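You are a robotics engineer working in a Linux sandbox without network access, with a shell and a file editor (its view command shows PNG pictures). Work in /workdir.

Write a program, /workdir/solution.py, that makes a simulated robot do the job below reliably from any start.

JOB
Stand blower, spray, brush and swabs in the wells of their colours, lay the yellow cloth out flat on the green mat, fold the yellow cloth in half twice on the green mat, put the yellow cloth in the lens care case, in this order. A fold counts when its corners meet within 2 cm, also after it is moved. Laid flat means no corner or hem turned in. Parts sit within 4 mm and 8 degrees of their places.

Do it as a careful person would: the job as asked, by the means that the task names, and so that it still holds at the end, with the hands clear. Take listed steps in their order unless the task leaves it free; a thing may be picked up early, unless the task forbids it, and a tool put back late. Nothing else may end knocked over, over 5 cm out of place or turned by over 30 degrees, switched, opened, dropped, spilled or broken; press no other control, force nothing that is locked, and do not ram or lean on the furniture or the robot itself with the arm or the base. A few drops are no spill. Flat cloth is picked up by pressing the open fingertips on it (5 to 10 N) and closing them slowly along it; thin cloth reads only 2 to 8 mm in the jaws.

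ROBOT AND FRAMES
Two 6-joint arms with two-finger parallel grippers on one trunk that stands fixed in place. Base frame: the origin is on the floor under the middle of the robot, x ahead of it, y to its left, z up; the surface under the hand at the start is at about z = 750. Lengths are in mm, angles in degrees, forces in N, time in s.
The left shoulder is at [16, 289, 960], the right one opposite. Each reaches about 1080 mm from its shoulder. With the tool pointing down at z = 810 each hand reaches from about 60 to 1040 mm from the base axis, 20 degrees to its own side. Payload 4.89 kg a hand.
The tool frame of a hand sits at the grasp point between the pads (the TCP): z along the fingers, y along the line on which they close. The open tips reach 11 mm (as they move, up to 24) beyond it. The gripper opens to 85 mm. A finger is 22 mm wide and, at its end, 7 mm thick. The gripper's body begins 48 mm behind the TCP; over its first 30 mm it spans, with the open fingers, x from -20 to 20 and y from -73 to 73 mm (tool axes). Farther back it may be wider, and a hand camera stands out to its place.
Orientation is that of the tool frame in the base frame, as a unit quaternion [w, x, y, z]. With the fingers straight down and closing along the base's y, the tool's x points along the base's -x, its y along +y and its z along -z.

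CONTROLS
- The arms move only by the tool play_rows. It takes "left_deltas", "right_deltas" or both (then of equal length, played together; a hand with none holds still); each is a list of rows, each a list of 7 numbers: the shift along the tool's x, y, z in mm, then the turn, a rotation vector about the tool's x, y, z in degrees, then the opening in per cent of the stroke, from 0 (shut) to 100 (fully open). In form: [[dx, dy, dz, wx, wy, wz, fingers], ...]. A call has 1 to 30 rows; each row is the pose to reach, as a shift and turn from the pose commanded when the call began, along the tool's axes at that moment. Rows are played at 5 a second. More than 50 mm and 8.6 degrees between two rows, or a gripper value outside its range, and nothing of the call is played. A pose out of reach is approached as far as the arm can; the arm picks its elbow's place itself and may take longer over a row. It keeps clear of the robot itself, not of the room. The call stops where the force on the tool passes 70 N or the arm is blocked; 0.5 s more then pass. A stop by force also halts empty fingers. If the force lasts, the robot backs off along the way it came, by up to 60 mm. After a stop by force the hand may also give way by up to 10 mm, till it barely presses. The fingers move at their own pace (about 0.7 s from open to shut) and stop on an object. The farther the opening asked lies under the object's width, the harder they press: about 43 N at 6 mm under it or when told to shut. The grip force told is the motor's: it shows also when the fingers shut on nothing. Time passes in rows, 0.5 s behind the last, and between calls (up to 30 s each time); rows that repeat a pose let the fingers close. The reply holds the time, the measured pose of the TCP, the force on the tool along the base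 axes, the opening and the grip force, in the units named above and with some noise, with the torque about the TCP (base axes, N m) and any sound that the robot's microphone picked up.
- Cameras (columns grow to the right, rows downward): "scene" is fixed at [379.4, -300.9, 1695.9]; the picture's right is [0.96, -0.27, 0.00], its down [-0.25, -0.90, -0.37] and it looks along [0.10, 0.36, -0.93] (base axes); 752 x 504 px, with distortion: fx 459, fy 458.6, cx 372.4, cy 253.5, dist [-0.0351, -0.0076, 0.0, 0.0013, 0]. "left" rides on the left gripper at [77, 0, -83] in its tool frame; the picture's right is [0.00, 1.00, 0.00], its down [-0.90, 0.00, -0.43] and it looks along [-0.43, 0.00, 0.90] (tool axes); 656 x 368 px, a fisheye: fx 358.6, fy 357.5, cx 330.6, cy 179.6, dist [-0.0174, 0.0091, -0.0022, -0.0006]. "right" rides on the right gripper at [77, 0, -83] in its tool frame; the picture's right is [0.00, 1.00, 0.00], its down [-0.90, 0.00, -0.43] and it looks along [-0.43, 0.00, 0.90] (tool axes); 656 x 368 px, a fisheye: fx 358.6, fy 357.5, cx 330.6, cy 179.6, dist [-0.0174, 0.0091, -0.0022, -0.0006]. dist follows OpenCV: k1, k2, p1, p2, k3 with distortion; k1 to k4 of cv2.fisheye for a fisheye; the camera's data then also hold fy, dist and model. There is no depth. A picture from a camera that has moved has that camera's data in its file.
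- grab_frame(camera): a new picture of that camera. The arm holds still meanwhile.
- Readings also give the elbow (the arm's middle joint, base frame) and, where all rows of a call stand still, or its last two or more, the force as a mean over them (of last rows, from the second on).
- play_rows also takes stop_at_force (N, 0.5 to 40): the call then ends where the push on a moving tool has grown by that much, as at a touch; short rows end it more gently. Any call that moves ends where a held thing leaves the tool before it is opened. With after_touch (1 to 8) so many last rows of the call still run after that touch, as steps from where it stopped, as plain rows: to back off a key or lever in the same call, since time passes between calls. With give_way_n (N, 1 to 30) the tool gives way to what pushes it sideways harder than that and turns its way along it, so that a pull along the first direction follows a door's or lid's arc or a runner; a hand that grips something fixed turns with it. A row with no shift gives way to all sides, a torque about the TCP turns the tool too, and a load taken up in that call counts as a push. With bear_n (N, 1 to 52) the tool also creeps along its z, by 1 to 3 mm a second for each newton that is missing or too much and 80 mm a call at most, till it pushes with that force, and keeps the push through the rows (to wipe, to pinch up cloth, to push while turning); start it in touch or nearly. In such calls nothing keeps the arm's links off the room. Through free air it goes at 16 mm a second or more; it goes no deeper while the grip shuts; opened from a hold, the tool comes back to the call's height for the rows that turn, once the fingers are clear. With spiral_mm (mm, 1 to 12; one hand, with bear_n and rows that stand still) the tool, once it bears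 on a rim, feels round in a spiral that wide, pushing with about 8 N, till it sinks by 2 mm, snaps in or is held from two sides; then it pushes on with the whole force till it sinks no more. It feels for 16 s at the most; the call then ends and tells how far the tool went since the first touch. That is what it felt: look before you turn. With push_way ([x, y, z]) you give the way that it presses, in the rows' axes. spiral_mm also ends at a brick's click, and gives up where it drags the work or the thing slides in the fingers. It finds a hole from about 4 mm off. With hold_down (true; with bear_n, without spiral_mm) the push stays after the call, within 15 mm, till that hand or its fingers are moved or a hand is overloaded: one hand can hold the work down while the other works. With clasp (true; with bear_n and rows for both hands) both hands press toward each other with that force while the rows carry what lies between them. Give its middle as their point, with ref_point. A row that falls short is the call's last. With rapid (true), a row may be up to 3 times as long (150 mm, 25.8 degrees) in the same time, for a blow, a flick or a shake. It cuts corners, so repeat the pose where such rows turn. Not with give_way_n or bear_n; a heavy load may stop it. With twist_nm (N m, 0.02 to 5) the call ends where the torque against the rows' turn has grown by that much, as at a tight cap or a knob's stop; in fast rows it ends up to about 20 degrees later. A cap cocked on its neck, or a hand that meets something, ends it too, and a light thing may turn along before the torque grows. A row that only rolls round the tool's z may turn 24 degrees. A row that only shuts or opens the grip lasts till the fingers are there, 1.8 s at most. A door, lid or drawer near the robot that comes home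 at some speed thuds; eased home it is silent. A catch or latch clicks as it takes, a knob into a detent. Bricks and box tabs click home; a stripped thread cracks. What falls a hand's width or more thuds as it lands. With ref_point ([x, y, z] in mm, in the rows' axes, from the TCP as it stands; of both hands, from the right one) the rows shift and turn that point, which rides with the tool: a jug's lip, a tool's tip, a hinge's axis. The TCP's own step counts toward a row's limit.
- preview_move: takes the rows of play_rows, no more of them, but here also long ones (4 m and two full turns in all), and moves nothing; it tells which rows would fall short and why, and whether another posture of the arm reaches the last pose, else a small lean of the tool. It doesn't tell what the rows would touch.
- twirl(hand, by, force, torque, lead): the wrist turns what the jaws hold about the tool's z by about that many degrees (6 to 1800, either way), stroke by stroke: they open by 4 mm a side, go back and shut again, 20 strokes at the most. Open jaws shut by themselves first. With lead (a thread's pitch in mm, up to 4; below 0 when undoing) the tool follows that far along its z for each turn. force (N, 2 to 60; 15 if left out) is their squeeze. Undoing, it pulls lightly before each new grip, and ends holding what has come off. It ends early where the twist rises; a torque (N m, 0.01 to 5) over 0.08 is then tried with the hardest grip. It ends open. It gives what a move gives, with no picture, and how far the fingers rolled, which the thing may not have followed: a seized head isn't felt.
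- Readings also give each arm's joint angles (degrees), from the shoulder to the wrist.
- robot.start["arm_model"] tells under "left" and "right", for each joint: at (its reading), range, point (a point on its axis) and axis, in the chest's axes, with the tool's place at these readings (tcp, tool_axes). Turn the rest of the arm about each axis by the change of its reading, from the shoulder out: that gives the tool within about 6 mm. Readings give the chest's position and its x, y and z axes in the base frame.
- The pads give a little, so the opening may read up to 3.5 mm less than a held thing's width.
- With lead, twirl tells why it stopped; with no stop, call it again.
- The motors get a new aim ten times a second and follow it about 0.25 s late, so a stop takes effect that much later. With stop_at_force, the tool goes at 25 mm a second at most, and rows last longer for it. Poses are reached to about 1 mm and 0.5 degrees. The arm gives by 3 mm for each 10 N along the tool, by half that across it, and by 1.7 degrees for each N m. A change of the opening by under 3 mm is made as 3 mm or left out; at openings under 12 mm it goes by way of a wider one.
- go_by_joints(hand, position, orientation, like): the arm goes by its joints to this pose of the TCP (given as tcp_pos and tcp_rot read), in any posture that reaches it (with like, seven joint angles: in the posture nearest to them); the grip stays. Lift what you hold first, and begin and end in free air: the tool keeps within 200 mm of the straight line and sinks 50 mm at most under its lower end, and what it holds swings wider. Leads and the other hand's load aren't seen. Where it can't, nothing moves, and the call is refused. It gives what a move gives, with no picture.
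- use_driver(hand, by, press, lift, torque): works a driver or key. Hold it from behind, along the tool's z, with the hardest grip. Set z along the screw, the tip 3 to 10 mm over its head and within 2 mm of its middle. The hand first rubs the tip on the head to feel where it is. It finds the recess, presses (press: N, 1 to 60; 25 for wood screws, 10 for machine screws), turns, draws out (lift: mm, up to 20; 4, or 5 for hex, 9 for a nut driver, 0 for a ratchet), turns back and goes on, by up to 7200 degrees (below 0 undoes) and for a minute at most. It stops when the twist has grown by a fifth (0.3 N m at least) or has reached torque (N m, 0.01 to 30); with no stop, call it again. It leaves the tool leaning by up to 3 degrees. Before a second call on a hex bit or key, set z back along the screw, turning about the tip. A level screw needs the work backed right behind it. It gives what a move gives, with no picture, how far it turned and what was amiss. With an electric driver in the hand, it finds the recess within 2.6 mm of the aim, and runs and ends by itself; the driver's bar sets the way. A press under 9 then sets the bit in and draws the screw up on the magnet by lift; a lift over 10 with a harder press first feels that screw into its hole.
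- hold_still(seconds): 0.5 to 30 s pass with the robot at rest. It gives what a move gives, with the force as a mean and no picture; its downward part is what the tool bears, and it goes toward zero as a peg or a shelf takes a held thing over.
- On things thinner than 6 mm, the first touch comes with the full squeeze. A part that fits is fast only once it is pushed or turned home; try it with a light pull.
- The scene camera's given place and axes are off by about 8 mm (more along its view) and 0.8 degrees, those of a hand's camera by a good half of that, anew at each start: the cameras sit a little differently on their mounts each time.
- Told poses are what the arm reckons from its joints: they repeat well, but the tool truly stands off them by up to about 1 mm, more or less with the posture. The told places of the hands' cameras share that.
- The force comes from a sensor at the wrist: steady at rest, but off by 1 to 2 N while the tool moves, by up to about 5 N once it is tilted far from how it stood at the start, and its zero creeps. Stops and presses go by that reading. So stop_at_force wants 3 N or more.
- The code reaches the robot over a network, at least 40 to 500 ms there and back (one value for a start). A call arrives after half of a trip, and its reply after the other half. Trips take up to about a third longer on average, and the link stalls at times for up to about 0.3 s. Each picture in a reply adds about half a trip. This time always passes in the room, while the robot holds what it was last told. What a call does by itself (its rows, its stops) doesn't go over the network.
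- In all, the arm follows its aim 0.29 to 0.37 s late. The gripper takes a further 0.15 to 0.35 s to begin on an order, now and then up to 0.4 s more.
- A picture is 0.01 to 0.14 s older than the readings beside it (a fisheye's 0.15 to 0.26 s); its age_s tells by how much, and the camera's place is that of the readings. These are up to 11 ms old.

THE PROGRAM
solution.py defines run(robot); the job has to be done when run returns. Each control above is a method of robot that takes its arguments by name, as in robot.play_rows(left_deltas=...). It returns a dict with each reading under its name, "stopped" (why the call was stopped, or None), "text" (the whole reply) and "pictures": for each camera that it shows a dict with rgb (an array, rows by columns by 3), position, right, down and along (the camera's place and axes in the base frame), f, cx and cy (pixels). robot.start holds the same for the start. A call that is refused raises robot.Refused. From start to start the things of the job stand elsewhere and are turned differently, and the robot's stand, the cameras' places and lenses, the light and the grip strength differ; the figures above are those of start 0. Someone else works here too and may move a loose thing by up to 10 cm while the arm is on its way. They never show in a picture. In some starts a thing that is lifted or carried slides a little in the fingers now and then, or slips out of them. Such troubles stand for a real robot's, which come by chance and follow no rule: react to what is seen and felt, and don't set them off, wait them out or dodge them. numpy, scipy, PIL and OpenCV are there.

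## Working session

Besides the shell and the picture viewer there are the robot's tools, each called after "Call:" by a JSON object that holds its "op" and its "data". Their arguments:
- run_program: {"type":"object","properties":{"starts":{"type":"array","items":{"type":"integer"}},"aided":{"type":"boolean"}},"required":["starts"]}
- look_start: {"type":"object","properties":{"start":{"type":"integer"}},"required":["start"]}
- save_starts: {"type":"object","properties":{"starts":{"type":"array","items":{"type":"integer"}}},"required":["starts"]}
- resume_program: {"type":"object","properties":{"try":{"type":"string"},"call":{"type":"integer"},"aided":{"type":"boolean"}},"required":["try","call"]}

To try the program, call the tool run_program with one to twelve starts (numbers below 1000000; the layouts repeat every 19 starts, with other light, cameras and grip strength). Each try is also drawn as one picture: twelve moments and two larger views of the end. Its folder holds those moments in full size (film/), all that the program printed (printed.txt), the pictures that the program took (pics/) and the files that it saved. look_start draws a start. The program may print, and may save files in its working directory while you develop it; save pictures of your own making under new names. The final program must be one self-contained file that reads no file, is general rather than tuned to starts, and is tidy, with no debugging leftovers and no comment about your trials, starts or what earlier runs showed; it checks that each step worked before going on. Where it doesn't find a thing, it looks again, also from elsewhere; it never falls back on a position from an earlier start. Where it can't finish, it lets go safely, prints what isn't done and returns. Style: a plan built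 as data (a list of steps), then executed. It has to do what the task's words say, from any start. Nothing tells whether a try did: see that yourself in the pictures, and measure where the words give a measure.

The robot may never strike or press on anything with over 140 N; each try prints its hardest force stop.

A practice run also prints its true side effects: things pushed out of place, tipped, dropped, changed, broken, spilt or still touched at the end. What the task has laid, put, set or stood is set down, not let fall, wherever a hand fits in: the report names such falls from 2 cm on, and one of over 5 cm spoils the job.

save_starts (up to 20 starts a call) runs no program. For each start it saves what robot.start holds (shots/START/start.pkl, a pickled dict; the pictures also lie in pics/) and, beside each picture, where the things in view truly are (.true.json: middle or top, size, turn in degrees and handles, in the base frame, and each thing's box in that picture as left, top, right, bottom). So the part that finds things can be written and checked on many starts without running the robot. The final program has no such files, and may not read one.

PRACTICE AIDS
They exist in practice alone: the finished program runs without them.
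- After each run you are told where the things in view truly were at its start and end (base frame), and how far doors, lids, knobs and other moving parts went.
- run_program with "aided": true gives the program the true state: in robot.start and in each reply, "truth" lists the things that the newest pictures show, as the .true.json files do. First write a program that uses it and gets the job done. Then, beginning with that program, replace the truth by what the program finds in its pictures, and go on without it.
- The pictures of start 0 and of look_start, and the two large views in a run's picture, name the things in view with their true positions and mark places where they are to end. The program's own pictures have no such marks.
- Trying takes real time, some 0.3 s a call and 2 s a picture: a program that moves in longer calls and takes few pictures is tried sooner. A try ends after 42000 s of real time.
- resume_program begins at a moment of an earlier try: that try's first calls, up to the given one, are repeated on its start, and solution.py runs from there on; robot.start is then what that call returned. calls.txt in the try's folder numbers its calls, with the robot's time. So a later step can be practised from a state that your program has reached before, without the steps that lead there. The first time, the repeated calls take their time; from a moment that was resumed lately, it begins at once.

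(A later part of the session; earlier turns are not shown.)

```bash
cd /workdir; ls dev dev/src; wc -l dev/src/*; cat dev/src/50_cloth.py
```

```text
dev:
a1.py
a2.py
a3.py
a4.py
a5.py
a6.py
a7.py
base0.py
cl0.py
cm.py
counter
crop.py
cz.py
devhooks.py
ds.py
e1.py
e10.py
e11.py
e12.py
e13.py
e14.py
e15.py
e16.py
e17.py
e18.py
e19.py
e2.py
e20.py
e21.py
e22.py
e23.py
e24.py
e25.py
e26.py
e27.py
e28.py
e29.py
e3.py
e30.py
e31.py
e4.py
e5.py
e6.py
e7.py
e8.py
e9.py
final.py
it.py
lg.sh
lib.py
lib0.py
mk.sh
mock.py
mont.py
mounts5.pkl
old_50_cloth_017.py
pv.py
sh.sh
sm.py
src
src_022
src_023
src_024
src_025
src_036
src_038
src_041
src_042
src_043
src_043pre
src_044
strip.py
vis0.py
x0.py
x1.py
z.py

dev/src:
10_camera.py
20_vision.py
30_motion.py
40_items.py
50_cloth.py
90_main.py
   219 dev/src/10_camera.py
   543 dev/src/20_vision.py
   184 dev/src/30_motion.py
   647 dev/src/40_items.py
   672 dev/src/50_cloth.py
    57 dev/src/90_main.py
  2322 total


# ---------------------------------------------------------------- handling cloth

TABLE_EDGE = MAT_SIZE[0] / 2 + 6     # from the middle of the mat
HOME_Y = -14.0
FLAT_ROUNDS = 22
HEM_INSETS = (3.5, 5.5, 1.5, 3.5)
TWO_LAYERS = 3.0     # what the jaws read at least when they pinch two layers
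# The way of the fingertips, ahead and up in shares of the hanging length, on which cloth lies down without a kink.
TRAIL = np.array([(0, 1), (0.3, 0.87), (0.5, 0.74), (0.77, 0.5), (0.95, 0.26), (1.03, 0.1)])


class Spoiled(Exception):
    """The cloth is out of shape and has to be laid out anew."""


def cloth_home(bench):
    return bench.on_mat(0, HOME_Y)


def search_cloth(bench):
    """Roughly where the cloth is, from views of the whole work place."""
    plans = [Plan(view, bench.mat.middle, 650, TABLE_Z + 10, 5.0) for view in bench.overview()]
    patch = largest_patch(np.any([is_colour(p.rgb, 'yellow') & p.seen for p in plans], axis=0))
    if patch.sum() < 120:
        raise Trouble('the yellow cloth is not in sight')
    return plans[0].xy[patch].mean(axis=0)


def see_cloth(bench, near):
    """The cloth from above: with both hands' cameras where both arms reach, else with the nearer one."""
    rig = bench.rig
    for attempt, height in enumerate((1200, 1320, 1250, 1350)):
        near = search_cloth(bench) if attempt == 2 else near
        poses = {hand: camera_over(near + [0, OUTWARD[hand] * 130], height, 0.0, 0.3 * (height - TABLE_Z)) for hand in HANDS}
        if all(rig.reaches(hand, pose) for hand, pose in poses.items()) and norm(near - bench.mat.middle) < 170:
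            rig.move({hand: rig.over(hand, pose, CLEAR_Z) for hand, pose in poses.items()}, hold=2)
            views = [rig.view(hand) for hand in HANDS]
        else:
            hand = HANDS[int(near[1] < 0)]
            bench.park(other(hand))
            views = [bench.look_at(hand, near, height)]
        level = CASE_FLOOR_Z if in_case(bench, near) else MAT_Z
        cloth = find_cloth(views, near, level)
        if cloth:
            bench.cloth = cloth
            note_cloth(cloth)
            return cloth
        part = find_cloth(views[:1], near, level, whole=False)
        near = part.middle if part else near
    raise Trouble('the yellow cloth cannot be seen as a whole')


def tip_of(pose):
    return pose.pos + tip_reach(pose.gap) * rotation(pose).apply([0, 0, 1])


def with_tips_at(pose, place):
    return pose._replace(pos=pose.pos + place - tip_of(pose))


def tip_drop(pose):
    """How far the lowest corner of the fingertips is under their middle."""
    return np.abs(rotation(pose).as_matrix()[2, :2]) @ [11, pose.gap / 2 + 7]


def standing(pose, xy, level):
    """A pose shifted so that its fingertips are over a place, with their lowest corner at a level."""
    return pose._replace(pos=at(xy, level + tip_drop(pose)) - rotation(pose).apply([0, 0, tip_reach(pose.gap)]))


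def touch_down(rig, grips, force, level=MAT_Z):
    """Presses open fingertips on the cloth, at the grips' places."""
    touches = {hand: standing(grip, grip.pos, level) for hand, grip in grips.items()}
    height = min(CLEAR_Z, *(rig.aim[hand].pos[2] for hand in grips))
    rig.move({hand: [*rig.over(hand, backed(pose, 45), height), backed(pose, 25), backed(pose, 7)]
              for hand, pose in touches.items()}, hold=1)
    rig.move({hand: [rig.aim[hand]] for hand in grips}, hold=5, bear_n=force)


def shut_on_cloth(rig, hands, force):
    """Shuts the pressing fingers slowly and lifts them a little; True if each hand has cloth."""
    try:
        rig.move({hand: [rig.changed(hand, 0.02 * share, gap=rig.aim[hand].gap * (1 - share)) for share in (0.25, 0.5, 0.75, 1)]
                  for hand in hands}, hold=1, bear_n=force)
        pressed = [rig.width(hand) for hand in hands]
        rig.move({hand: [rig.changed(hand, 14)] for hand in hands}, hold=2)
    except Slipped:
        return False
    note('PINCH', pressed, [rig.width(hand) for hand in hands])
    return all(rig.pinches(hand) for hand in hands)


def pinch(rig, grips, level=MAT_Z):
    touch_down(rig, grips, 7, level)
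    if shut_on_cloth(rig, grips, 7):
        return True
    release(rig, grips, 40, level)
    return False


def release(rig, hands, gap, level=MAT_Z, height=3):
    """Lets cloth go with the fingertips at a small height over it, and draws back."""
    rig.move({hand: [standing(rig.aim[hand], tip_of(rig.aim[hand]), level + height)] for hand in hands}, step=15)
    rig.move({hand: [rig.changed(hand, gap=gap)] for hand in hands}, hold=2)
    rig.move({hand: [backed(rig.aim[hand], 25), backed(rig.aim[hand], 70)] for hand in hands}, step=25)


def give_up_hold(bench):
    """After a slip or a stop: lays on the mat what a hand still holds, and clears the hands."""
    rig = bench.rig
    for hand in HANDS:
        rig.sync(hand)
    holders = [hand for hand in HANDS if rig.pinches(hand)][:1]
    with contextlib.suppress(Slipped, Blocked):
        for hand in holders:
            free = other(hand)
            rig.go(free, rig.changed(free, gap=30.0), hold=2)
            rig.go(free, rig.changed(free, pos=rig.aim[free].pos + [0, OUTWARD[free] * 60, 30]), step=20)
            bench.park(free)
            over_mat = rig.changed(hand, pos=at(bench.on_mat(-60, 0), 1030), lean=(0.0, 0.0))
            rig.go(hand, *rig.over(hand, over_mat, 1030), over_mat._replace(pos=at(bench.on_mat(70, 0), 800)), step=30)
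            release(rig, [hand], 40)
            return
    clear_hands(bench)


def together(*stations):
    """Paths for each hand from a row of poses for all of them."""
    return {hand: [station[hand] for station in stations] for hand in stations[0]}


# ---------------------------------------------------------------- laying the cloth flat

def free_grip(bench, xy, gap, *later):
    """A hand and a pose to pinch at a place, from which it also reaches some later places."""
    rig = bench.rig
    options = [(hand, Pose(at(xy, CLEAR_Z), yaw, gap)) for hand in HANDS for yaw in (0.0, 45.0, -45.0, 90.0, -90.0)]
    options = [(hand, pose) for hand, pose in options
               if all(rig.reaches(hand, pose._replace(pos=at(p, CLEAR_Z))) for p in (xy, *later))]
    if not options:
        raise Trouble('the yellow cloth is out of reach')
    return max(options, key=lambda o: min(hand_clearance(bench, xy, o[1].yaw), 30) - 0.01 * abs(o[1].yaw)
               + 0.001 * OUTWARD[o[0]] * xy[1])


def inside_point(cloth, way, depth=22):
    """The place well inside the outline that lies farthest along a direction."""
    contour = cloth.outline.astype(np.float32)
    places = cloth.middle + grid((180, 4), (180, 4))
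    depths = np.array([cv2.pointPolygonTest(contour, place, True) for place in places.tolist()])
    places = places[depths >= min(depth, depths.max())]
    return places[(places @ way).argmax()]


def tow(bench, cloth):
    """Draws the cloth by its leading end on to the middle of the mat."""
    rig = bench.rig
    shift = cloth_home(bench) - cloth.outline.mean(axis=0)
    xy = inside_point(cloth, shift)
    hand, grip = free_grip(bench, xy, 44.0, xy + shift)
    bench.park(other(hand))
    if not pinch(rig, {hand: grip}):
        return cloth.middle
    rig.go(hand, rig.changed(hand, pos=at(xy + shift * 0.1, 800)), rig.changed(hand, pos=at(xy + shift, 795)), step=20)
    release(rig, [hand], 50)
    return cloth_home(bench)


def hang_out(bench, cloth, choice):
    """Lifts the cloth by one place so that it falls open, and trails it on to the mat."""
    rig = bench.rig
    tray = on_case(bench.case, TRAY_MIDDLE)
    places = [corner.tip + unit(corner.inward) * 22 for corner in sorted(cloth.corners, key=trueness, reverse=True)]
    places = [xy for xy in places if abs(box_distance(xy, tray, TRAY_SIZE, bench.case.angle)) > 28]
    xy = places[choice % len(places)] if places else inside_point(cloth, tray - cloth.middle, 45)
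    start, end = bench.on_mat(-20, -170), bench.on_mat(-20, 110)
    hand, grip = free_grip(bench, xy, 36.0, start, end)
    bench.park(other(hand))
    if not pinch(rig, {hand: grip}, CASE_FLOOR_Z if in_case(bench, xy) else MAT_Z):
        return cloth.middle
    bench.own_corners = []
    top = max((z for z in (1180, 1230) if all(rig.reaches(hand, grip._replace(pos=at(p, z))) for p in (xy, start))), default=1130)
    stations = [(xy, top), (start, top), (start, 1080), (end, 800)]
    rig.go(hand, *[rig.changed(hand, pos=at(*station)) for station in stations], step=25)
    release(rig, [hand], 42)
    return cloth_home(bench)


def trueness(corner):
    """How likely a pointed place is one of the cloth's own corners, not the end of a fold."""
    return np.exp(-((corner.angle - 85) / 45) ** 2) / (1 + max(corner.rise - 0.5, 0) / 3)


def hem_grips(bench, first, second, lay):
    """Grips on the two ends of a hem that will lead along the heading `lay`, and the turn that this takes."""
    outward = heading(second.tip - first.tip) - 90
    turn = wrap(lay - outward)
    ends = dict(zip(HANDS, (second, first) if unit(lay)[0] > 0 else (first, second)))
    grips = {}
    for hand, corner in ends.items():
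        square = outward + (135 if corner is first else -135)
        skew = np.clip(wrap(corner.inward - square), -22, 22)
        depth = 21 if corner.angle > 65 else 30
        grips[hand] = Pose(at(corner.tip + unit(corner.inward) * depth, CLEAR_Z),
                           bench.mat.angle - 90 * OUTWARD[hand] - turn + skew, 34.0)
    apart = norm(grips['left'].pos - grips['right'].pos)
    fits = abs(turn) < 115 and apart > 115 and all(bench.rig.reaches(hand, grip) for hand, grip in grips.items())
    return (grips, turn) if fits else None


def waviness(line):
    """How much a line turns in all, either way."""
    steps = np.diff(line[5:-5:6], axis=0)
    return np.abs(wrap(np.diff([heading(step) for step in steps]))).sum()


def best_hem(bench, cloth, tried):
    """The grips, turn and laying direction for the two corners that most likely end one hem."""
    options = []
    for first, second in itertools.permutations(cloth.corners, 2):
        chord = second.tip - first.tip
        if norm(chord) > CLOTH_SIDE + 14:
            continue
        edge = cloth.outline.take(first.index + np.arange((second.index - first.index) % len(cloth.outline)), axis=0, mode='wrap')
        skews = [wrap(first.inward - heading(chord) - 45), wrap(second.inward - heading(chord) - 135)]
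        merit = (trueness(first) + trueness(second) + 0.25 * ramp(norm(chord), 150, 240) + 0.15 * ramp(norm(chord), 228, 240)
                 - np.abs(skews).sum() / 340 - min(waviness(edge), 400) / 300
                 - sum(norm(first.tip - a) + norm(second.tip - b) < 70 for a, b in tried))
        for way, cost in ((0, 0.0), (180, 0.1)):
            lay = bench.mat.angle + way
            if found := hem_grips(bench, first, second, lay):
                options.append((merit - cost - abs(found[1]) / 1500, *found, lay, (first.tip, second.tip)))
    note('hems', [(round(float(o[0]), 2), int(o[2]), int(o[3]), np.int32(o[4]).tolist()) for o in sorted(options, key=lambda o: -o[0])[:4]])
    return max(options, key=lambda option: option[0], default=None)


def spread(bench, grips, turn, lay):
    """Lifts the pinched hem, draws it taut and trails the cloth out over the mat, a little too far."""
    rig = bench.rig
    home, way, bench.own_corners = cloth_home(bench), unit(lay), []
    begin = {hand: rig.aim[hand] for hand in HANDS}
    middle, span = (begin['left'].pos + begin['right'].pos)[:2] / 2, norm(begin['left'].pos - begin['right'].pos)
    across = bench.mat.angle + 90

    def holding(xy, z, apart, share=1.0):
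        side = unit(across - turn * (1 - share)) * apart / 2
        return {hand: Pose(at(xy + OUTWARD[hand] * side, z),
                           share * (across - 90 - 90 * OUTWARD[hand]) + (1 - share) * begin[hand].yaw, 0.0) for hand in HANDS}

    hanging, slack = home - way * 60, np.clip(span - 8, 150, 195)
    rig.move(together(*[holding(middle + (hanging - middle) * k, 830 + 240 * k, span + (slack - span) * k, k)
                        for k in np.linspace(0, 1, 7)]), step=35, hold=1)
    rig.move(together(holding(hanging, 1070, 330)), step=4, stop_at_force=3)
    span = norm(rig.pos('left') - rig.pos('right')) - 3
    note('TAUT', span, rig.width('left'), rig.width('right'), 'lay', lay)
    if not all(rig.pinches(hand) for hand in HANDS):
        raise Slipped('the yellow cloth')
    end = home + way * 118
    if way[0] > 0:
        back = home - way * (TABLE_EDGE + 19)
        stations = [(hanging, 1070), (back, 1060), (back, 830), (back + way * 40, 800), (end - way * 30, 797)]
    else:
        back = home - way * 125
        while not all(rig.reaches(hand, pose) for hand, pose in holding(back, 1030, span).items()):
            back = back + way * 10
        stations = [(back, 1030), *[(back + way * ahead, MAT_Z + 24 + rise) for ahead, rise in TRAIL[:-1] * 212]]
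    rig.move(together(*[holding(xy, z, span) for xy, z in stations], holding(end, 788, span)), step=25)
    release(rig, HANDS, 44, height=10)
    bench.ridge = int(np.sign(way[0]))


def smooth(bench, cloth):
    """Draws the cloth to the middle of the mat, away from the hem that was held, so that the ridge there is pulled flat."""
    rig, lead = bench.rig, -bench.ridge
    grips, ends = {}, {}
    for hand in HANDS:
        corner = corner_of(cloth, lead, OUTWARD[hand])
        shift = bench.on_mat(lead * 132, OUTWARD[hand] * CLOTH_SIDE / 2 + HOME_Y) - corner
        shift[0] = lead * np.clip(lead * shift[0], 14, 28)
        shift[1] = np.clip(shift[1], -abs(shift[0]) / 2, abs(shift[0]) / 2)
        place = corner - turned([lead * 14, OUTWARD[hand] * 32], cloth.angle)
        grips[hand], ends[hand] = Pose(at(place, CLEAR_Z), cloth.angle, 36.0), place + shift
        note('DRAW', hand, corner, shift)
    touch_down(rig, grips, 7)
    rig.move({hand: [rig.changed(hand, pos=at(ends[hand], rig.aim[hand].pos[2]))] for hand in HANDS}, step=2.5, hold=1, bear_n=7)
    rig.move({hand: [rig.changed(hand, 45)] for hand in HANDS}, step=20)


def is_spread(cloth):
    tips = np.array([c.tip for c in cloth.corners if abs(c.angle - 90) < 28]).reshape(-1, 2)
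< truncated lines 387-469 >
...]) < 14 + allowance).all()
            and cloth.area > (0.88 - allowance / 500) * cloth.size.prod())


def is_packet(cloth, allowance):
    """Corners that miss each other make the twice folded cloth longer or wider than half its side, or less square."""
    return (cloth.size.max() < CLOTH_SIDE / 2 + 12.5 + allowance and cloth.size.min() > CLOTH_SIDE / 2 - 4 - allowance
            and cloth.area > (0.925 - allowance / 200) * cloth.size.prod())


def still_there(bench, grips):
    """Goes over some grips and looks whether the cloth's outline is where it was last seen; gives the last view if so."""
    rig, cloth = bench.rig, bench.cloth
    rig.move({hand: rig.over(hand, backed(standing(grip, grip.pos, MAT_Z), 130), CLEAR_Z) for hand, grip in grips.items()}, hold=2)
    for hand, grip in grips.items():
        plan = Plan(rig.view(hand), grip.pos, 110, MAT_Z + 2, 2.0)
        inside = np.zeros(plan.seen.shape, np.uint8)
        cv2.fillPoly(inside, [np.int32((cloth.outline - plan.origin)[:, ::-1] / plan.step)], 1)
        differs = np.where(inside, is_colour(plan.rgb, 'green'), is_colour(plan.rgb, 'yellow')) & plan.seen
        differs = ndimage.binary_opening(differs, np.ones((7, 7)))
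        note('differs', differs.sum() * 4)
        if differs.sum() * plan.step ** 2 > 600:
            return None
    return plan.view


def facing(left, right, gap, lean):
    """Grips on the two ends of a line, closing across it, with the cameras outward and the fingers leaning inward."""
    side = heading(left - right)
    return {hand: Pose(at(xy, CLEAR_Z), side - 90 - 90 * OUTWARD[hand], gap, -OUTWARD[hand] * unit(side) * lean)
            for hand, xy in zip(HANDS, (left, right))}


def drape(bench, slant, middle, low, roll):
    """Lifts what both hands pinch till it hangs in half, lowers it past the table's edge and draws it on to the mat."""
    rig = bench.rig
    begin = {hand: rig.aim[hand] for hand in HANDS}
    left, right = (tip_of(begin[hand])[:2] for hand in HANDS)
    turn, square = heading(left - right) - 90, bench.mat.angle

    def holding(xy, rise, angle, roll=0.0):
        swing = Rot.from_rotvec(at(unit(angle + 90), 0) * roll, degrees=True) * Rot.from_euler('z', angle - turn, degrees=True)
        half = unit(angle + 90) * norm(left - right) / 2
        return {hand: with_tips_at(pose_at(pose.pos, swing * rotation(pose), pose), at(xy + OUTWARD[hand] * half, MAT_Z + rise))
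                for hand, pose in begin.items()}

    end = middle + unit(square + slant) * 44
    run = (end - bench.on_mat(25 - TABLE_EDGE, 0)) @ unit(square) / unit(slant / 2)[0]
    bend = end - unit(square + slant / 2) * run
    out = bend - unit(square) * 65
    rig.move(together(holding((left + right) / 2, 135, turn), holding(out, 135, square)), step=22, hold=2)
    note('GAPS hanging', gaps(ct('hanging')), [rig.width(h) for h in HANDS])
    if not all(rig.pinches(hand) for hand in HANDS):
        raise Slipped('the yellow cloth')
    arc = [holding(bend + unit(square + slant * share / 2) * run * share, low, square + slant * share, roll * share)
           for share in np.linspace(0, 1, 5)]
    rig.move(together(holding(out, low, square), *arc), step=13, hold=1)
    spy(rig, 'right'); note('GAPS held', gaps(ct('held')), [rig.width(h) for h in HANDS])
    release(rig, HANDS, 16, height=low * 0.65)
    return see_cloth(bench, middle)


def fold_once(bench):
    """Drapes the cloth from the middles of its side hems and lays it slanted, so that both arms reach across it."""
    for gap in (40.0, 46.0, 52.0, 42.0):
        cloth = bench.cloth
        if not is_flat(cloth, 14):
            raise Spoiled
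        middles = []
        for hand in HANDS:
            near, far = (corner_of(cloth, x, OUTWARD[hand]) for x in (-1, 1))
            ahead = bench.ridge * (CLOTH_SIDE - norm(far - near)) / 2
            middles.append((near + far) / 2 + turned([ahead, -OUTWARD[hand] * 16], cloth.angle))
        grips = facing(*middles, gap, 0)
        note('MIDDLES', middles)
        if still_there(bench, grips) and pinch(bench.rig, grips):
            break
        see_cloth(bench, cloth.middle)
    else:
        raise Spoiled
    middle, slant = bench.on_mat(0, -4), 35
    strip = drape(bench, slant, middle, 10, 0)
    bench.own_corners = [middle + turned([-CLOTH_SIDE / 4, y * CLOTH_SIDE / 2], bench.mat.angle + slant) for y in (-1, 1)]
    note('GAPS fold1', gaps(ct('fold1')), strip.size, strip.angle, strip.area / strip.size.prod())
    if not is_strip(strip):
        raise Spoiled


def crease_ends(strip):
    """The places on the strip's fold and on its hem between which it is folded again."""
    left, right = corner_of(strip, -1, 1), corner_of(strip, -1, -1)
    angle = heading(left - right) - 90
    middle = (left + right) / 2 + unit(angle) * 60
    return edge_along(strip, middle, unit(angle)), edge_along(strip, middle, -unit(angle))


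def hem_seen(view, near, across):
    """Where the strip's outermost hem lies between the open fingers."""
    plan = Plan(view, near, 50, MAT_Z + 1.5, 0.5)
    offsets = plan.xy[yellow_patch(plan)] - near
    aside = cross(across, offsets)
    depths = [(offsets[np.abs(aside - t) < 1] @ across).min(initial=25) for t in range(-12, 13, 4)]
    note('HEM', np.array(depths))
    return near + across * np.median(depths)


def bare_hem(rig, hem, across):
    """The right fingertips push the top layer back, then tip outward on to the lower hem; the left ones hold the strip."""
    def pressing(lean, edge, level):
        pose = rig.changed('right', lean=across * lean)
        return standing(pose, edge + across * 11 * unit(lean)[0], level)

    def press(*poses):
        rig.move({'left': [rig.aim['left']] * len(poses), 'right': poses}, step=3, hold=1, bear_n=6)

    level = tip_of(rig.aim['right'])[2]
    press(pressing(0, hem + across * 5.5, level))
    edge = hem_seen(rig.view('right', 6), hem, across) + across * 6.5; ct('dragged')
    press(*[pressing(lean, edge, level - min(lean / 8, 1.5)) for lean in np.linspace(0, 30, 5)])


def take_crease(rig, grips, hem, across, inset):
    """Pinches the strip's fold and both its hems; False if a layer is missed."""
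    touch_down(rig, {'left': grips['left'], 'right': Pose(at(hem + across * inset, CLEAR_Z), grips['right'].yaw, 40.0)}, 6); spy(rig, 'right')
    bare_hem(rig, hem, across)
    rig.move({hand: [rig.aim[hand]] for hand in HANDS}, hold=3, bear_n=7); spy(rig, 'right'); ct('pressed')
    return shut_on_cloth(rig, HANDS, 7) and rig.width('right') > TWO_LAYERS


def stretch(rig, strip):
    """Presses on both ends of the strip and draws them apart, which takes the pleats out of it."""
    along, half = unit(strip.angle + 90), strip.size[1] / 2
    touch_down(rig, facing(strip.middle + along * (half - 33), strip.middle - along * (half - 33), 64.0, 20), 7)
    stroke = at(along * (CLOTH_SIDE / 2 - half + 10), 0)
    rig.move({hand: [rig.changed(hand, pos=rig.aim[hand].pos + OUTWARD[hand] * stroke)] for hand in HANDS}, step=3, hold=1, bear_n=7)
    rig.move({hand: [rig.changed(hand, 45)] for hand in HANDS}, step=20)


def draw_taut(rig):
    """Brings the pinched crease level and stretches it."""
    fold, hem = (tip_of(rig.aim[hand]) for hand in HANDS)
    across = unit(heading(fold - hem))

    def holding(span):
        return {hand: with_tips_at(rig.changed(hand, lean=across * lean), at(fold[:2] - across * back, MAT_Z + 70))
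                for hand, lean, back in (('left', -25, 0), ('right', 25, span))}

    rig.move(together(holding(norm(fold - hem))), step=10, hold=1)
    rig.move(together(holding(norm(fold - hem) + 36)), step=2, stop_at_force=3)
    span = norm(tip_of(rig.aim['left']) - tip_of(rig.aim['right'])) - 2
    rig.move(together(holding(span)))
    note('TAUT2', norm(fold - hem), span, [rig.width(h) for h in HANDS]); spy(rig, 'right'); ct('taut')


def fold_again(bench):
    """Drapes the strip from the middles of its fold and of its hems."""
    rig = bench.rig
    for inset in HEM_INSETS:
        strip = bench.cloth
        if not is_strip(strip):
            raise Spoiled
        fold, hem = crease_ends(strip)
        across = unit(heading(fold - hem))
        grips = facing(fold - across * 15, hem + across * 16, 40.0, 25)
        note('ENDS', fold, hem, inset)
        if still_there(bench, grips):
            taken = take_crease(rig, grips, hem, across, inset)
            spy(rig, 'right'); ct('hem pinched'); note('TAKEN', taken, [rig.width(h) for h in HANDS])
            if taken:
                break
            release(rig, HANDS, 40)
            strip = see_cloth(bench, strip.middle)
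            if not is_strip(strip, 45):
                raise Spoiled
            stretch(rig, strip)
        see_cloth(bench, strip.middle)
    else:
        raise Spoiled
    draw_taut(rig)
    middle = bench.on_mat(-25, HOME_Y)
    packet = drape(bench, 0, middle, 17, 25)
    bench.own_corners = [middle - turned([CLOTH_SIDE / 4] * 2, bench.mat.angle)]
    note('GAPS fold2', gaps(ct('fold2')), packet.size, packet.area / packet.size.prod())
    if not is_packet(packet, bench.leeway):
        raise Spoiled


# ---------------------------------------------------------------- packing

# Balls round the gripper and its camera, in the tool's axes: x, y, z, radius.
HAND_BALLS = np.array([(0, 25, -10, 14), (0, -25, -10, 14), (0, 48, -58, 24), (0, -48, -58, 24),
                       (0, 0, -105, 48), (0, 0, -165, 48), (77, 0, -92, 32)], float)


def hand_room(bench, pose):
    """The room between a hand in any pose and the things that stand about."""
    balls = pose.pos + rotation(pose).apply(HAND_BALLS[:, :3])
    return min((np.min(np.hypot(np.maximum(norm(balls[:, :2] - place) - radius, 0), np.maximum(balls[:, 2] - top, 0)) - HAND_BALLS[:, 3])
                for place, radius, top in obstacles(bench)), default=100.0)


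def tray_path(bench, way, roll):
    """Poses that comb the hanging packet over a wall of the tray and trail it out inside, along a heading."""
    wall = on_case(bench.case, TRAY_MIDDLE) - unit(way) * TRAY_SIZE[0] / 2
    yaw = wrap(way + roll, bench.rig.bearing('left', wall))
    return [standing(Pose(None, yaw, 0.0), wall + unit(way) * ahead, CASE_FLOOR_Z + rise)
            for ahead, rise in ((-26, 222), (-26, 104), (0, 102), (30, 96), (55, 78), (72, 55), (90, 32), (144, 14))]


def tray_way(bench):
    """The heading and the roll of the left hand with which the packet is best laid in the tray."""
    options = []
    for way, roll in itertools.product(wrap(bench.case.angle + np.array([0, 90, 180]), 20), (-90, 90)):
        path = tray_path(bench, way, roll)
        if all(bench.rig.reaches('left', pose) for pose in path):
            room = min(hand_room(bench, pose) for pose in path)
            options.append((min(room, 20) - 0.08 * abs(way - 20) - 0.02 * abs(path[0].yaw) - roll / 30, way, roll))
    note('ways', np.round(options).tolist())
    if not options:
        raise Trouble('the lens care case is out of reach')
    return max(options)[1:]


def fold_seen(view, near, outward):
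    """The middle of the packet's thick fold, from a view along it."""
    plan = Plan(view, near, 50, MAT_Z + 9)
    offsets = plan.xy[yellow_patch(plan)] - near
    aside = cross(outward, offsets)
    return near + outward * np.median([(offsets[np.abs(aside - t) < 1] @ outward).max(initial=-20) for t in range(-14, 15, 4)])


def scoop(rig, hand, pin, outward):
    """Takes a fold with all its layers: one finger pins the cloth inside it, the other rolls it up and gets under it."""
    def rocked(gap, rock):
        pose = Pose(np.zeros(3), heading(outward) - 90, gap, outward * rock)
        return with_tips_at(pose, pin + at(outward * unit(rock)[0], unit(rock)[1]) * (max(gap, 3) / 2 + 7))

    first = rocked(32.0, -8)
    rig.go(hand, backed(first, 25), backed(first, 5), step=20, hold=1)
    rig.go(hand, rig.aim[hand], hold=5, bear_n=6); spy(rig, hand)
    pin = pin + UP * (rig.aim[hand].pos[2] - first.pos[2])
    for stage in ([(26, -9), (20, -10), (20, -10)], [(20, 5), (17, 20), (14, 35)], [(11.9, 33), (11.9, 0)], [(0, 0)]):
        rig.go(hand, *[rocked(*station) for station in stage], hold=1, bear_n=6); spy(rig, hand)
    with contextlib.suppress(Slipped):
        rig.go(hand, rig.changed(hand, 12), hold=2)
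    note('SCOOP', rig.width(hand), pin); spy(rig, hand); ct('scooped')
    return rig.pinches(hand) and rig.width(hand) > TWO_LAYERS


def pack(bench):
    """Takes the packet by the middle of its last fold and trails it into the tray."""
    rig, hand = bench.rig, 'left'
    bench.park(other(hand))
    locate_case(bench, hand)
    tray_way(bench)
    for depth in (29, 31, 27, 33):
        packet = bench.cloth
        if not is_packet(packet, bench.leeway + 10):
            raise Spoiled
        bench.park(other(hand))
        outward = unit(packet.angle)
        edge = edge_along(packet, packet.middle, outward)
        if view := still_there(bench, {hand: Pose(at(edge + unit(packet.angle + 90) * 25, CLEAR_Z), packet.angle - 90, 32.0)}):
            note('CREASE', edge, fold_seen(view, edge, outward))
            if scoop(rig, hand, at(fold_seen(view, edge, outward) - outward * depth, MAT_Z + 7), outward):
                break
            release(rig, [hand], 30, height=6)
        see_cloth(bench, packet.middle)
    else:
        raise Spoiled
    begin, bench.busy = rig.aim[hand]._replace(lean=(0.0, 0.0)), hand
    rig.go(hand, *[standing(begin, begin.pos[:2] - outward * back, MAT_Z + rise) for back, rise in ((5, 35), (30, 90), (45, 225))],
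           step=20, hold=1)
    spy(rig, hand); note('GAPS hang', gaps(ct('hang')), rig.width(hand))
    for looks in (True, False):
        way, roll = tray_way(bench)
        path = tray_path(bench, way, roll)
        rig.go(hand, path[0], step=25, hold=2)
        if looks:
            bench.case = find_case([rig.view(hand), rig.view('scene')], bench.case.middle, 130) or bench.case
    rig.go(hand, path[1], step=20, hold=1)
    rig.go(hand, *path[2:], step=12, hold=1); spy(rig, hand); note('GAPS laid', gaps(ct('laid')), rig.force(hand), rig.width(hand), way, roll)
    bench.busy = None
    release(rig, [hand], 16, CASE_FLOOR_Z, 8)
    bench.own_corners = [on_case(bench.case, TRAY_MIDDLE) + turned([-CLOTH_SIDE / 4, np.sign(roll) * CLOTH_SIDE / 4], way)]
    check_packed(bench)


def check_packed(bench):
    bench.park('right')
    tray = on_case(bench.case, TRAY_MIDDLE)
    view = bench.look_at('left', tray, 1080)
    case = locate_case(bench, 'left', view)
    bench.cloth = packet = find_cloth([view], tray, CASE_FLOOR_Z) or see_cloth(bench, tray)
    note_cloth(packet); note('GAPS tray', gaps(ct('tray')), packet.size, packet.area / packet.size.prod())
    inside = box_distance(packet.outline, on_case(case, TRAY_MIDDLE), TRAY_SIZE, case.angle).max() < 0
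    if not (inside and is_packet(packet, bench.leeway + 3)):
        raise Spoiled
```

```bash
cd /workdir; cat dev/src/90_main.py; cat /tmp/peer2.py; cat dev/e31.py; cat dev/e30.py
```

```text
# ---------------------------------------------------------------- the plan

# again: the step to go back to when this one finds the cloth out of shape.
Step = namedtuple('Step', 'name action again', defaults=[None])
MAKE_ROOM = 'make room on the mat'
PLAN = [
    Step('look over the table', survey),
    *[Step(f'stand the {item.name} in its well', functools.partial(stand_item, item=item)) for item in ITEMS],
    Step(MAKE_ROOM, make_room),
    Step('check the items before the cloth', check_items),
    Step('lay the cloth out flat', lay_flat, MAKE_ROOM),
    Step('fold the cloth in half', fold_once, MAKE_ROOM),
    Step('fold the cloth in half again', fold_again, MAKE_ROOM),
    Step('put the cloth in the case', pack, MAKE_ROOM),
    Step('put the case back in its place', case_back),
    Step('check the items', check_items),
    Step('check the cloth', check_packed, MAKE_ROOM),
]
SETBACKS = 4


def execute(bench, plan):
    """Does the steps in their order and tells the names of those that are not done."""
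    names = [step.name for step in plan]
    index, setbacks = 0, 0
    while index < len(plan):
        step = plan[index]
        try:
            step.action(bench)
            note('DONE', step.name); save_state(bench, str(index))
            index += 1
        except (Spoiled, Slipped, Blocked) as mishap:
            note('SETBACK', step.name, repr(mishap), traceback.format_exc()[-400:])
            if not isinstance(mishap, Spoiled):
                give_up_hold(bench)
            setbacks += 1
            if setbacks > SETBACKS:
                break
            bench.leeway = max(bench.rig.readings['time_s'] - 1000, 0) / 40
            index = names.index(step.again or step.name)
        except (Trouble, bench.rig.robot.Refused) as trouble:
            print(f'Cannot {step.name}: {trouble}')
            break
    return names[index:]


def run(robot):
    bench = Bench(robot)
    undone = execute(bench, PLAN)
    with contextlib.suppress(Trouble, Slipped, Blocked, robot.Refused):
        if undone:
            give_up_hold(bench)
            case_back(bench)
        bench.park(*HANDS)
    print('Not done: ' + '; '.join(undone) if undone else 'The job is done.')
import sys; sys.path.insert(0,'/workdir/dev')
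from ds import *
def marks(v,corner,lev,rad=45):
    p=Plan(v,corner,60,lev+6,0.6); m=yellow_patch(p); depth=ndimage.distance_transform_edt(m|~p.seen)*.6
    rgb=p.rgb.astype(np.float32); w=((depth>1.5)&m).astype(np.float32)
    ch=np.log(rgb.sum(-1)+10)
    f=lambda s: cv2.GaussianBlur(ch*w,(0,0),s/.6)/np.maximum(cv2.GaussianBlur(w,(0,0),s/.6),1e-3)
    d=(f(3)-f(0.8))*(ndimage.binary_erosion(p.seen,iterations=6)&m&(norm(p.xy-corner)<rad))
    return [int(depth[d>t].max(initial=0)) for t in (.03,.05,.08,.12)],p,d
tiles=[];res={}
for lg in sorted(glob.glob('/workdir/runs/0[34]*/log.txt')):
    for l in open(lg):
        m=re.match(r'\[(\d+) .*PEER',l)
        if m:
            v,T,c,d=load(lg[:-7]+'v%03d_right.pkl'%int(m[1])); t=[x for x in d['truth'] if x['name']=='yellow cloth'][0]; oc=np.array(t['own_corners'],float)
            g=max(norm(a-b) for a,b in itertools.combinations(oc,2))
            if g>60: continue
            r,p,dd=marks(v,oc[:,:2].min(0),MAT_Z); res.setdefault((round(g),lg[14:26]),[]).append(r)
for k in sorted(res): print(k,res[k])
def lenient(f):
    def g(b):
        try: f(b)
        except Trouble as e:
            note('TROUBLE', e, traceback.format_exc()[-500:]); print('trouble', e); clear_hands(b)
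    return g
class Late(BaseException): pass
_play = Rig.play
def _timed(s, rows, options):
    if time.time() - T0 > 6300: raise Late
    return _play(s, rows, options)
Rig.play = _timed
def run(robot):
    global ITEM_TRIES, HEM_INSETS
    if START % 3 == 0: HEM_INSETS = (5.5, 3.5, 1.5, 3.5)
    b = Bench(Spy(robot)); ITEM_TRIES = 6
    plan = [s._replace(action=lenient(s.action)) if 1 <= k <= 6 else s for k, s in enumerate(PLAN)]
    try: print(len(execute(b, plan)), 'left'); b.park(*HANDS)
    except Late: note('LATE'); print('late')
    except BaseException: note(traceback.format_exc()); print('exception')
def take_R2(rig, grips, hem, across, v):
    touch_down(rig, {'left': Pose(at(hem + across * 73, CLEAR_Z), heading(across) - 90, 60.0)}, 7)
    p, stroke = rig.aim['left'], v['stroke']
    rig.go('left', *[p._replace(pos=p.pos + at(across * stroke * k / 8, 0), gap=p.gap - stroke * k / 4) for k in (1, 2, 3, 4)], hold=2, bear_n=7)
    grip = grips['right']._replace(lean=across * v['lean'])
    rig.go('right', backed(standing(grip, grip.pos, MAT_Z), 55), hold=2)
    hem = hem_seen(rig.view('right'), hem, across); ct('rucked')
    touch_down(rig, {'right': grip._replace(pos=at(hem + across * (v['contact'] + 11 * unit(v['lean'])[0]), CLEAR_Z))}, 7); spy(rig, 'right'); ct('pressed')
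    ok = shut_on_cloth(rig, ['right'], 7); spy(rig, 'right'); ct('right pinched')
    rig.go('left', rig.changed('left', 45), step=15)
    touch_down(rig, {'left': grips['left']}, 7); spy(rig, 'left')
    return shut_on_cloth(rig, ['left'], 7) and ok
A = lambda contact=6, lean=28, force=6, pin=0, start=-1: dict(start=start, contact=contact, lean=lean, force=force, pin=pin)
R2 = lambda stroke, contact: dict(take=take_R2, stroke=stroke, contact=contact, lean=28)
S = lambda depth, rock=0, again=False: dict(depth=depth, rock=rock, again=again)
TABLE = {
 176: ([A(), A(pin=40), R2(20, 7)], [S(29), S(38), S(27, 25), S(22)]),
 181: ([A(pin=40), A(force=4), R2(20, 7)], [S(38), S(29), S(27, 25), S(45)]),
 183: ([R2(20, 7), A(pin=40), A()], [S(27, 25), S(29), S(38), S(22)]),
 195: ([A(force=4), A(pin=40, force=4), R2(22, 8)], [S(22, 0, True), S(38, 0, True), S(29), S(27, 25)]),
 200: ([A(pin=40, force=4), R2(22, 8), A()], [S(38, 0, True), S(27, 25, True), S(29), S(45)]),
 202: ([A(contact=8, lean=32), A(pin=40), R2(20, 7)], [S(29, 0, True), S(22, 0, True), S(38), S(27, 25)]),
 172: ([A(contact=8, pin=40), R2(20, 7), A()], [S(29), S(38), S(27, 25), S(22)]),
 175: ([A(), R2(20, 7), A(pin=40)], [S(45), S(29), S(27, 25), S(38)]),
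 171: ([R2(22, 8), A(), A(pin=40)], [S(22), S(38), S(27, 25), S(29)]),
 179: ([A(start=1, contact=7), A(pin=40), R2(20, 7)], [S(38), S(29), S(27, 25), S(22)]),
 184: ([A(pin=40, lean=32), A(), R2(20, 7)], [S(27, 25), S(29), S(38), S(22)]),
 188: ([R2(18, 6), A(pin=40), A()], [S(29), S(38), S(27, 25), S(22)]),
}
class Late(BaseException): pass
_play = Rig.play
def _timed(s, rows, options):
    if time.time() - T0 > 3900: raise Late
    return _play(s, rows, options)
Rig.play = _timed
def run(robot):
    global FLAT_ROUNDS
    b = Bench(Spy(robot)); V.update(tol2=35, fold2=TABLE[START][0], scoop=TABLE[START][1]); FLAT_ROUNDS = 8
    try:
        survey(b); make_room(b)
        for cycle in range(3):
            try:
                try: lay_flat(b)
                except Trouble as e:
                    note('NOT FLAT', e)
                    if not is_flat(see_cloth(b, b.cloth.middle), 14): continue
                save_state(b, f'flat{cycle}'); fold_once(b); save_state(b, f'strip{cycle}')
                fold_again(b); save_state(b, f'packet{cycle}')
                pack(b); note('PACKED'); save_state(b, f'tray{cycle}')
            except (Spoiled, Slipped, Blocked, Trouble, robot.Refused) as e:
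                note('SETBACK', repr(e), traceback.format_exc()[-300:])
                if not isinstance(e, Spoiled): give_up_hold(b)
    except Late: note('LATE')
    except BaseException: note(traceback.format_exc()); print('exception')
```

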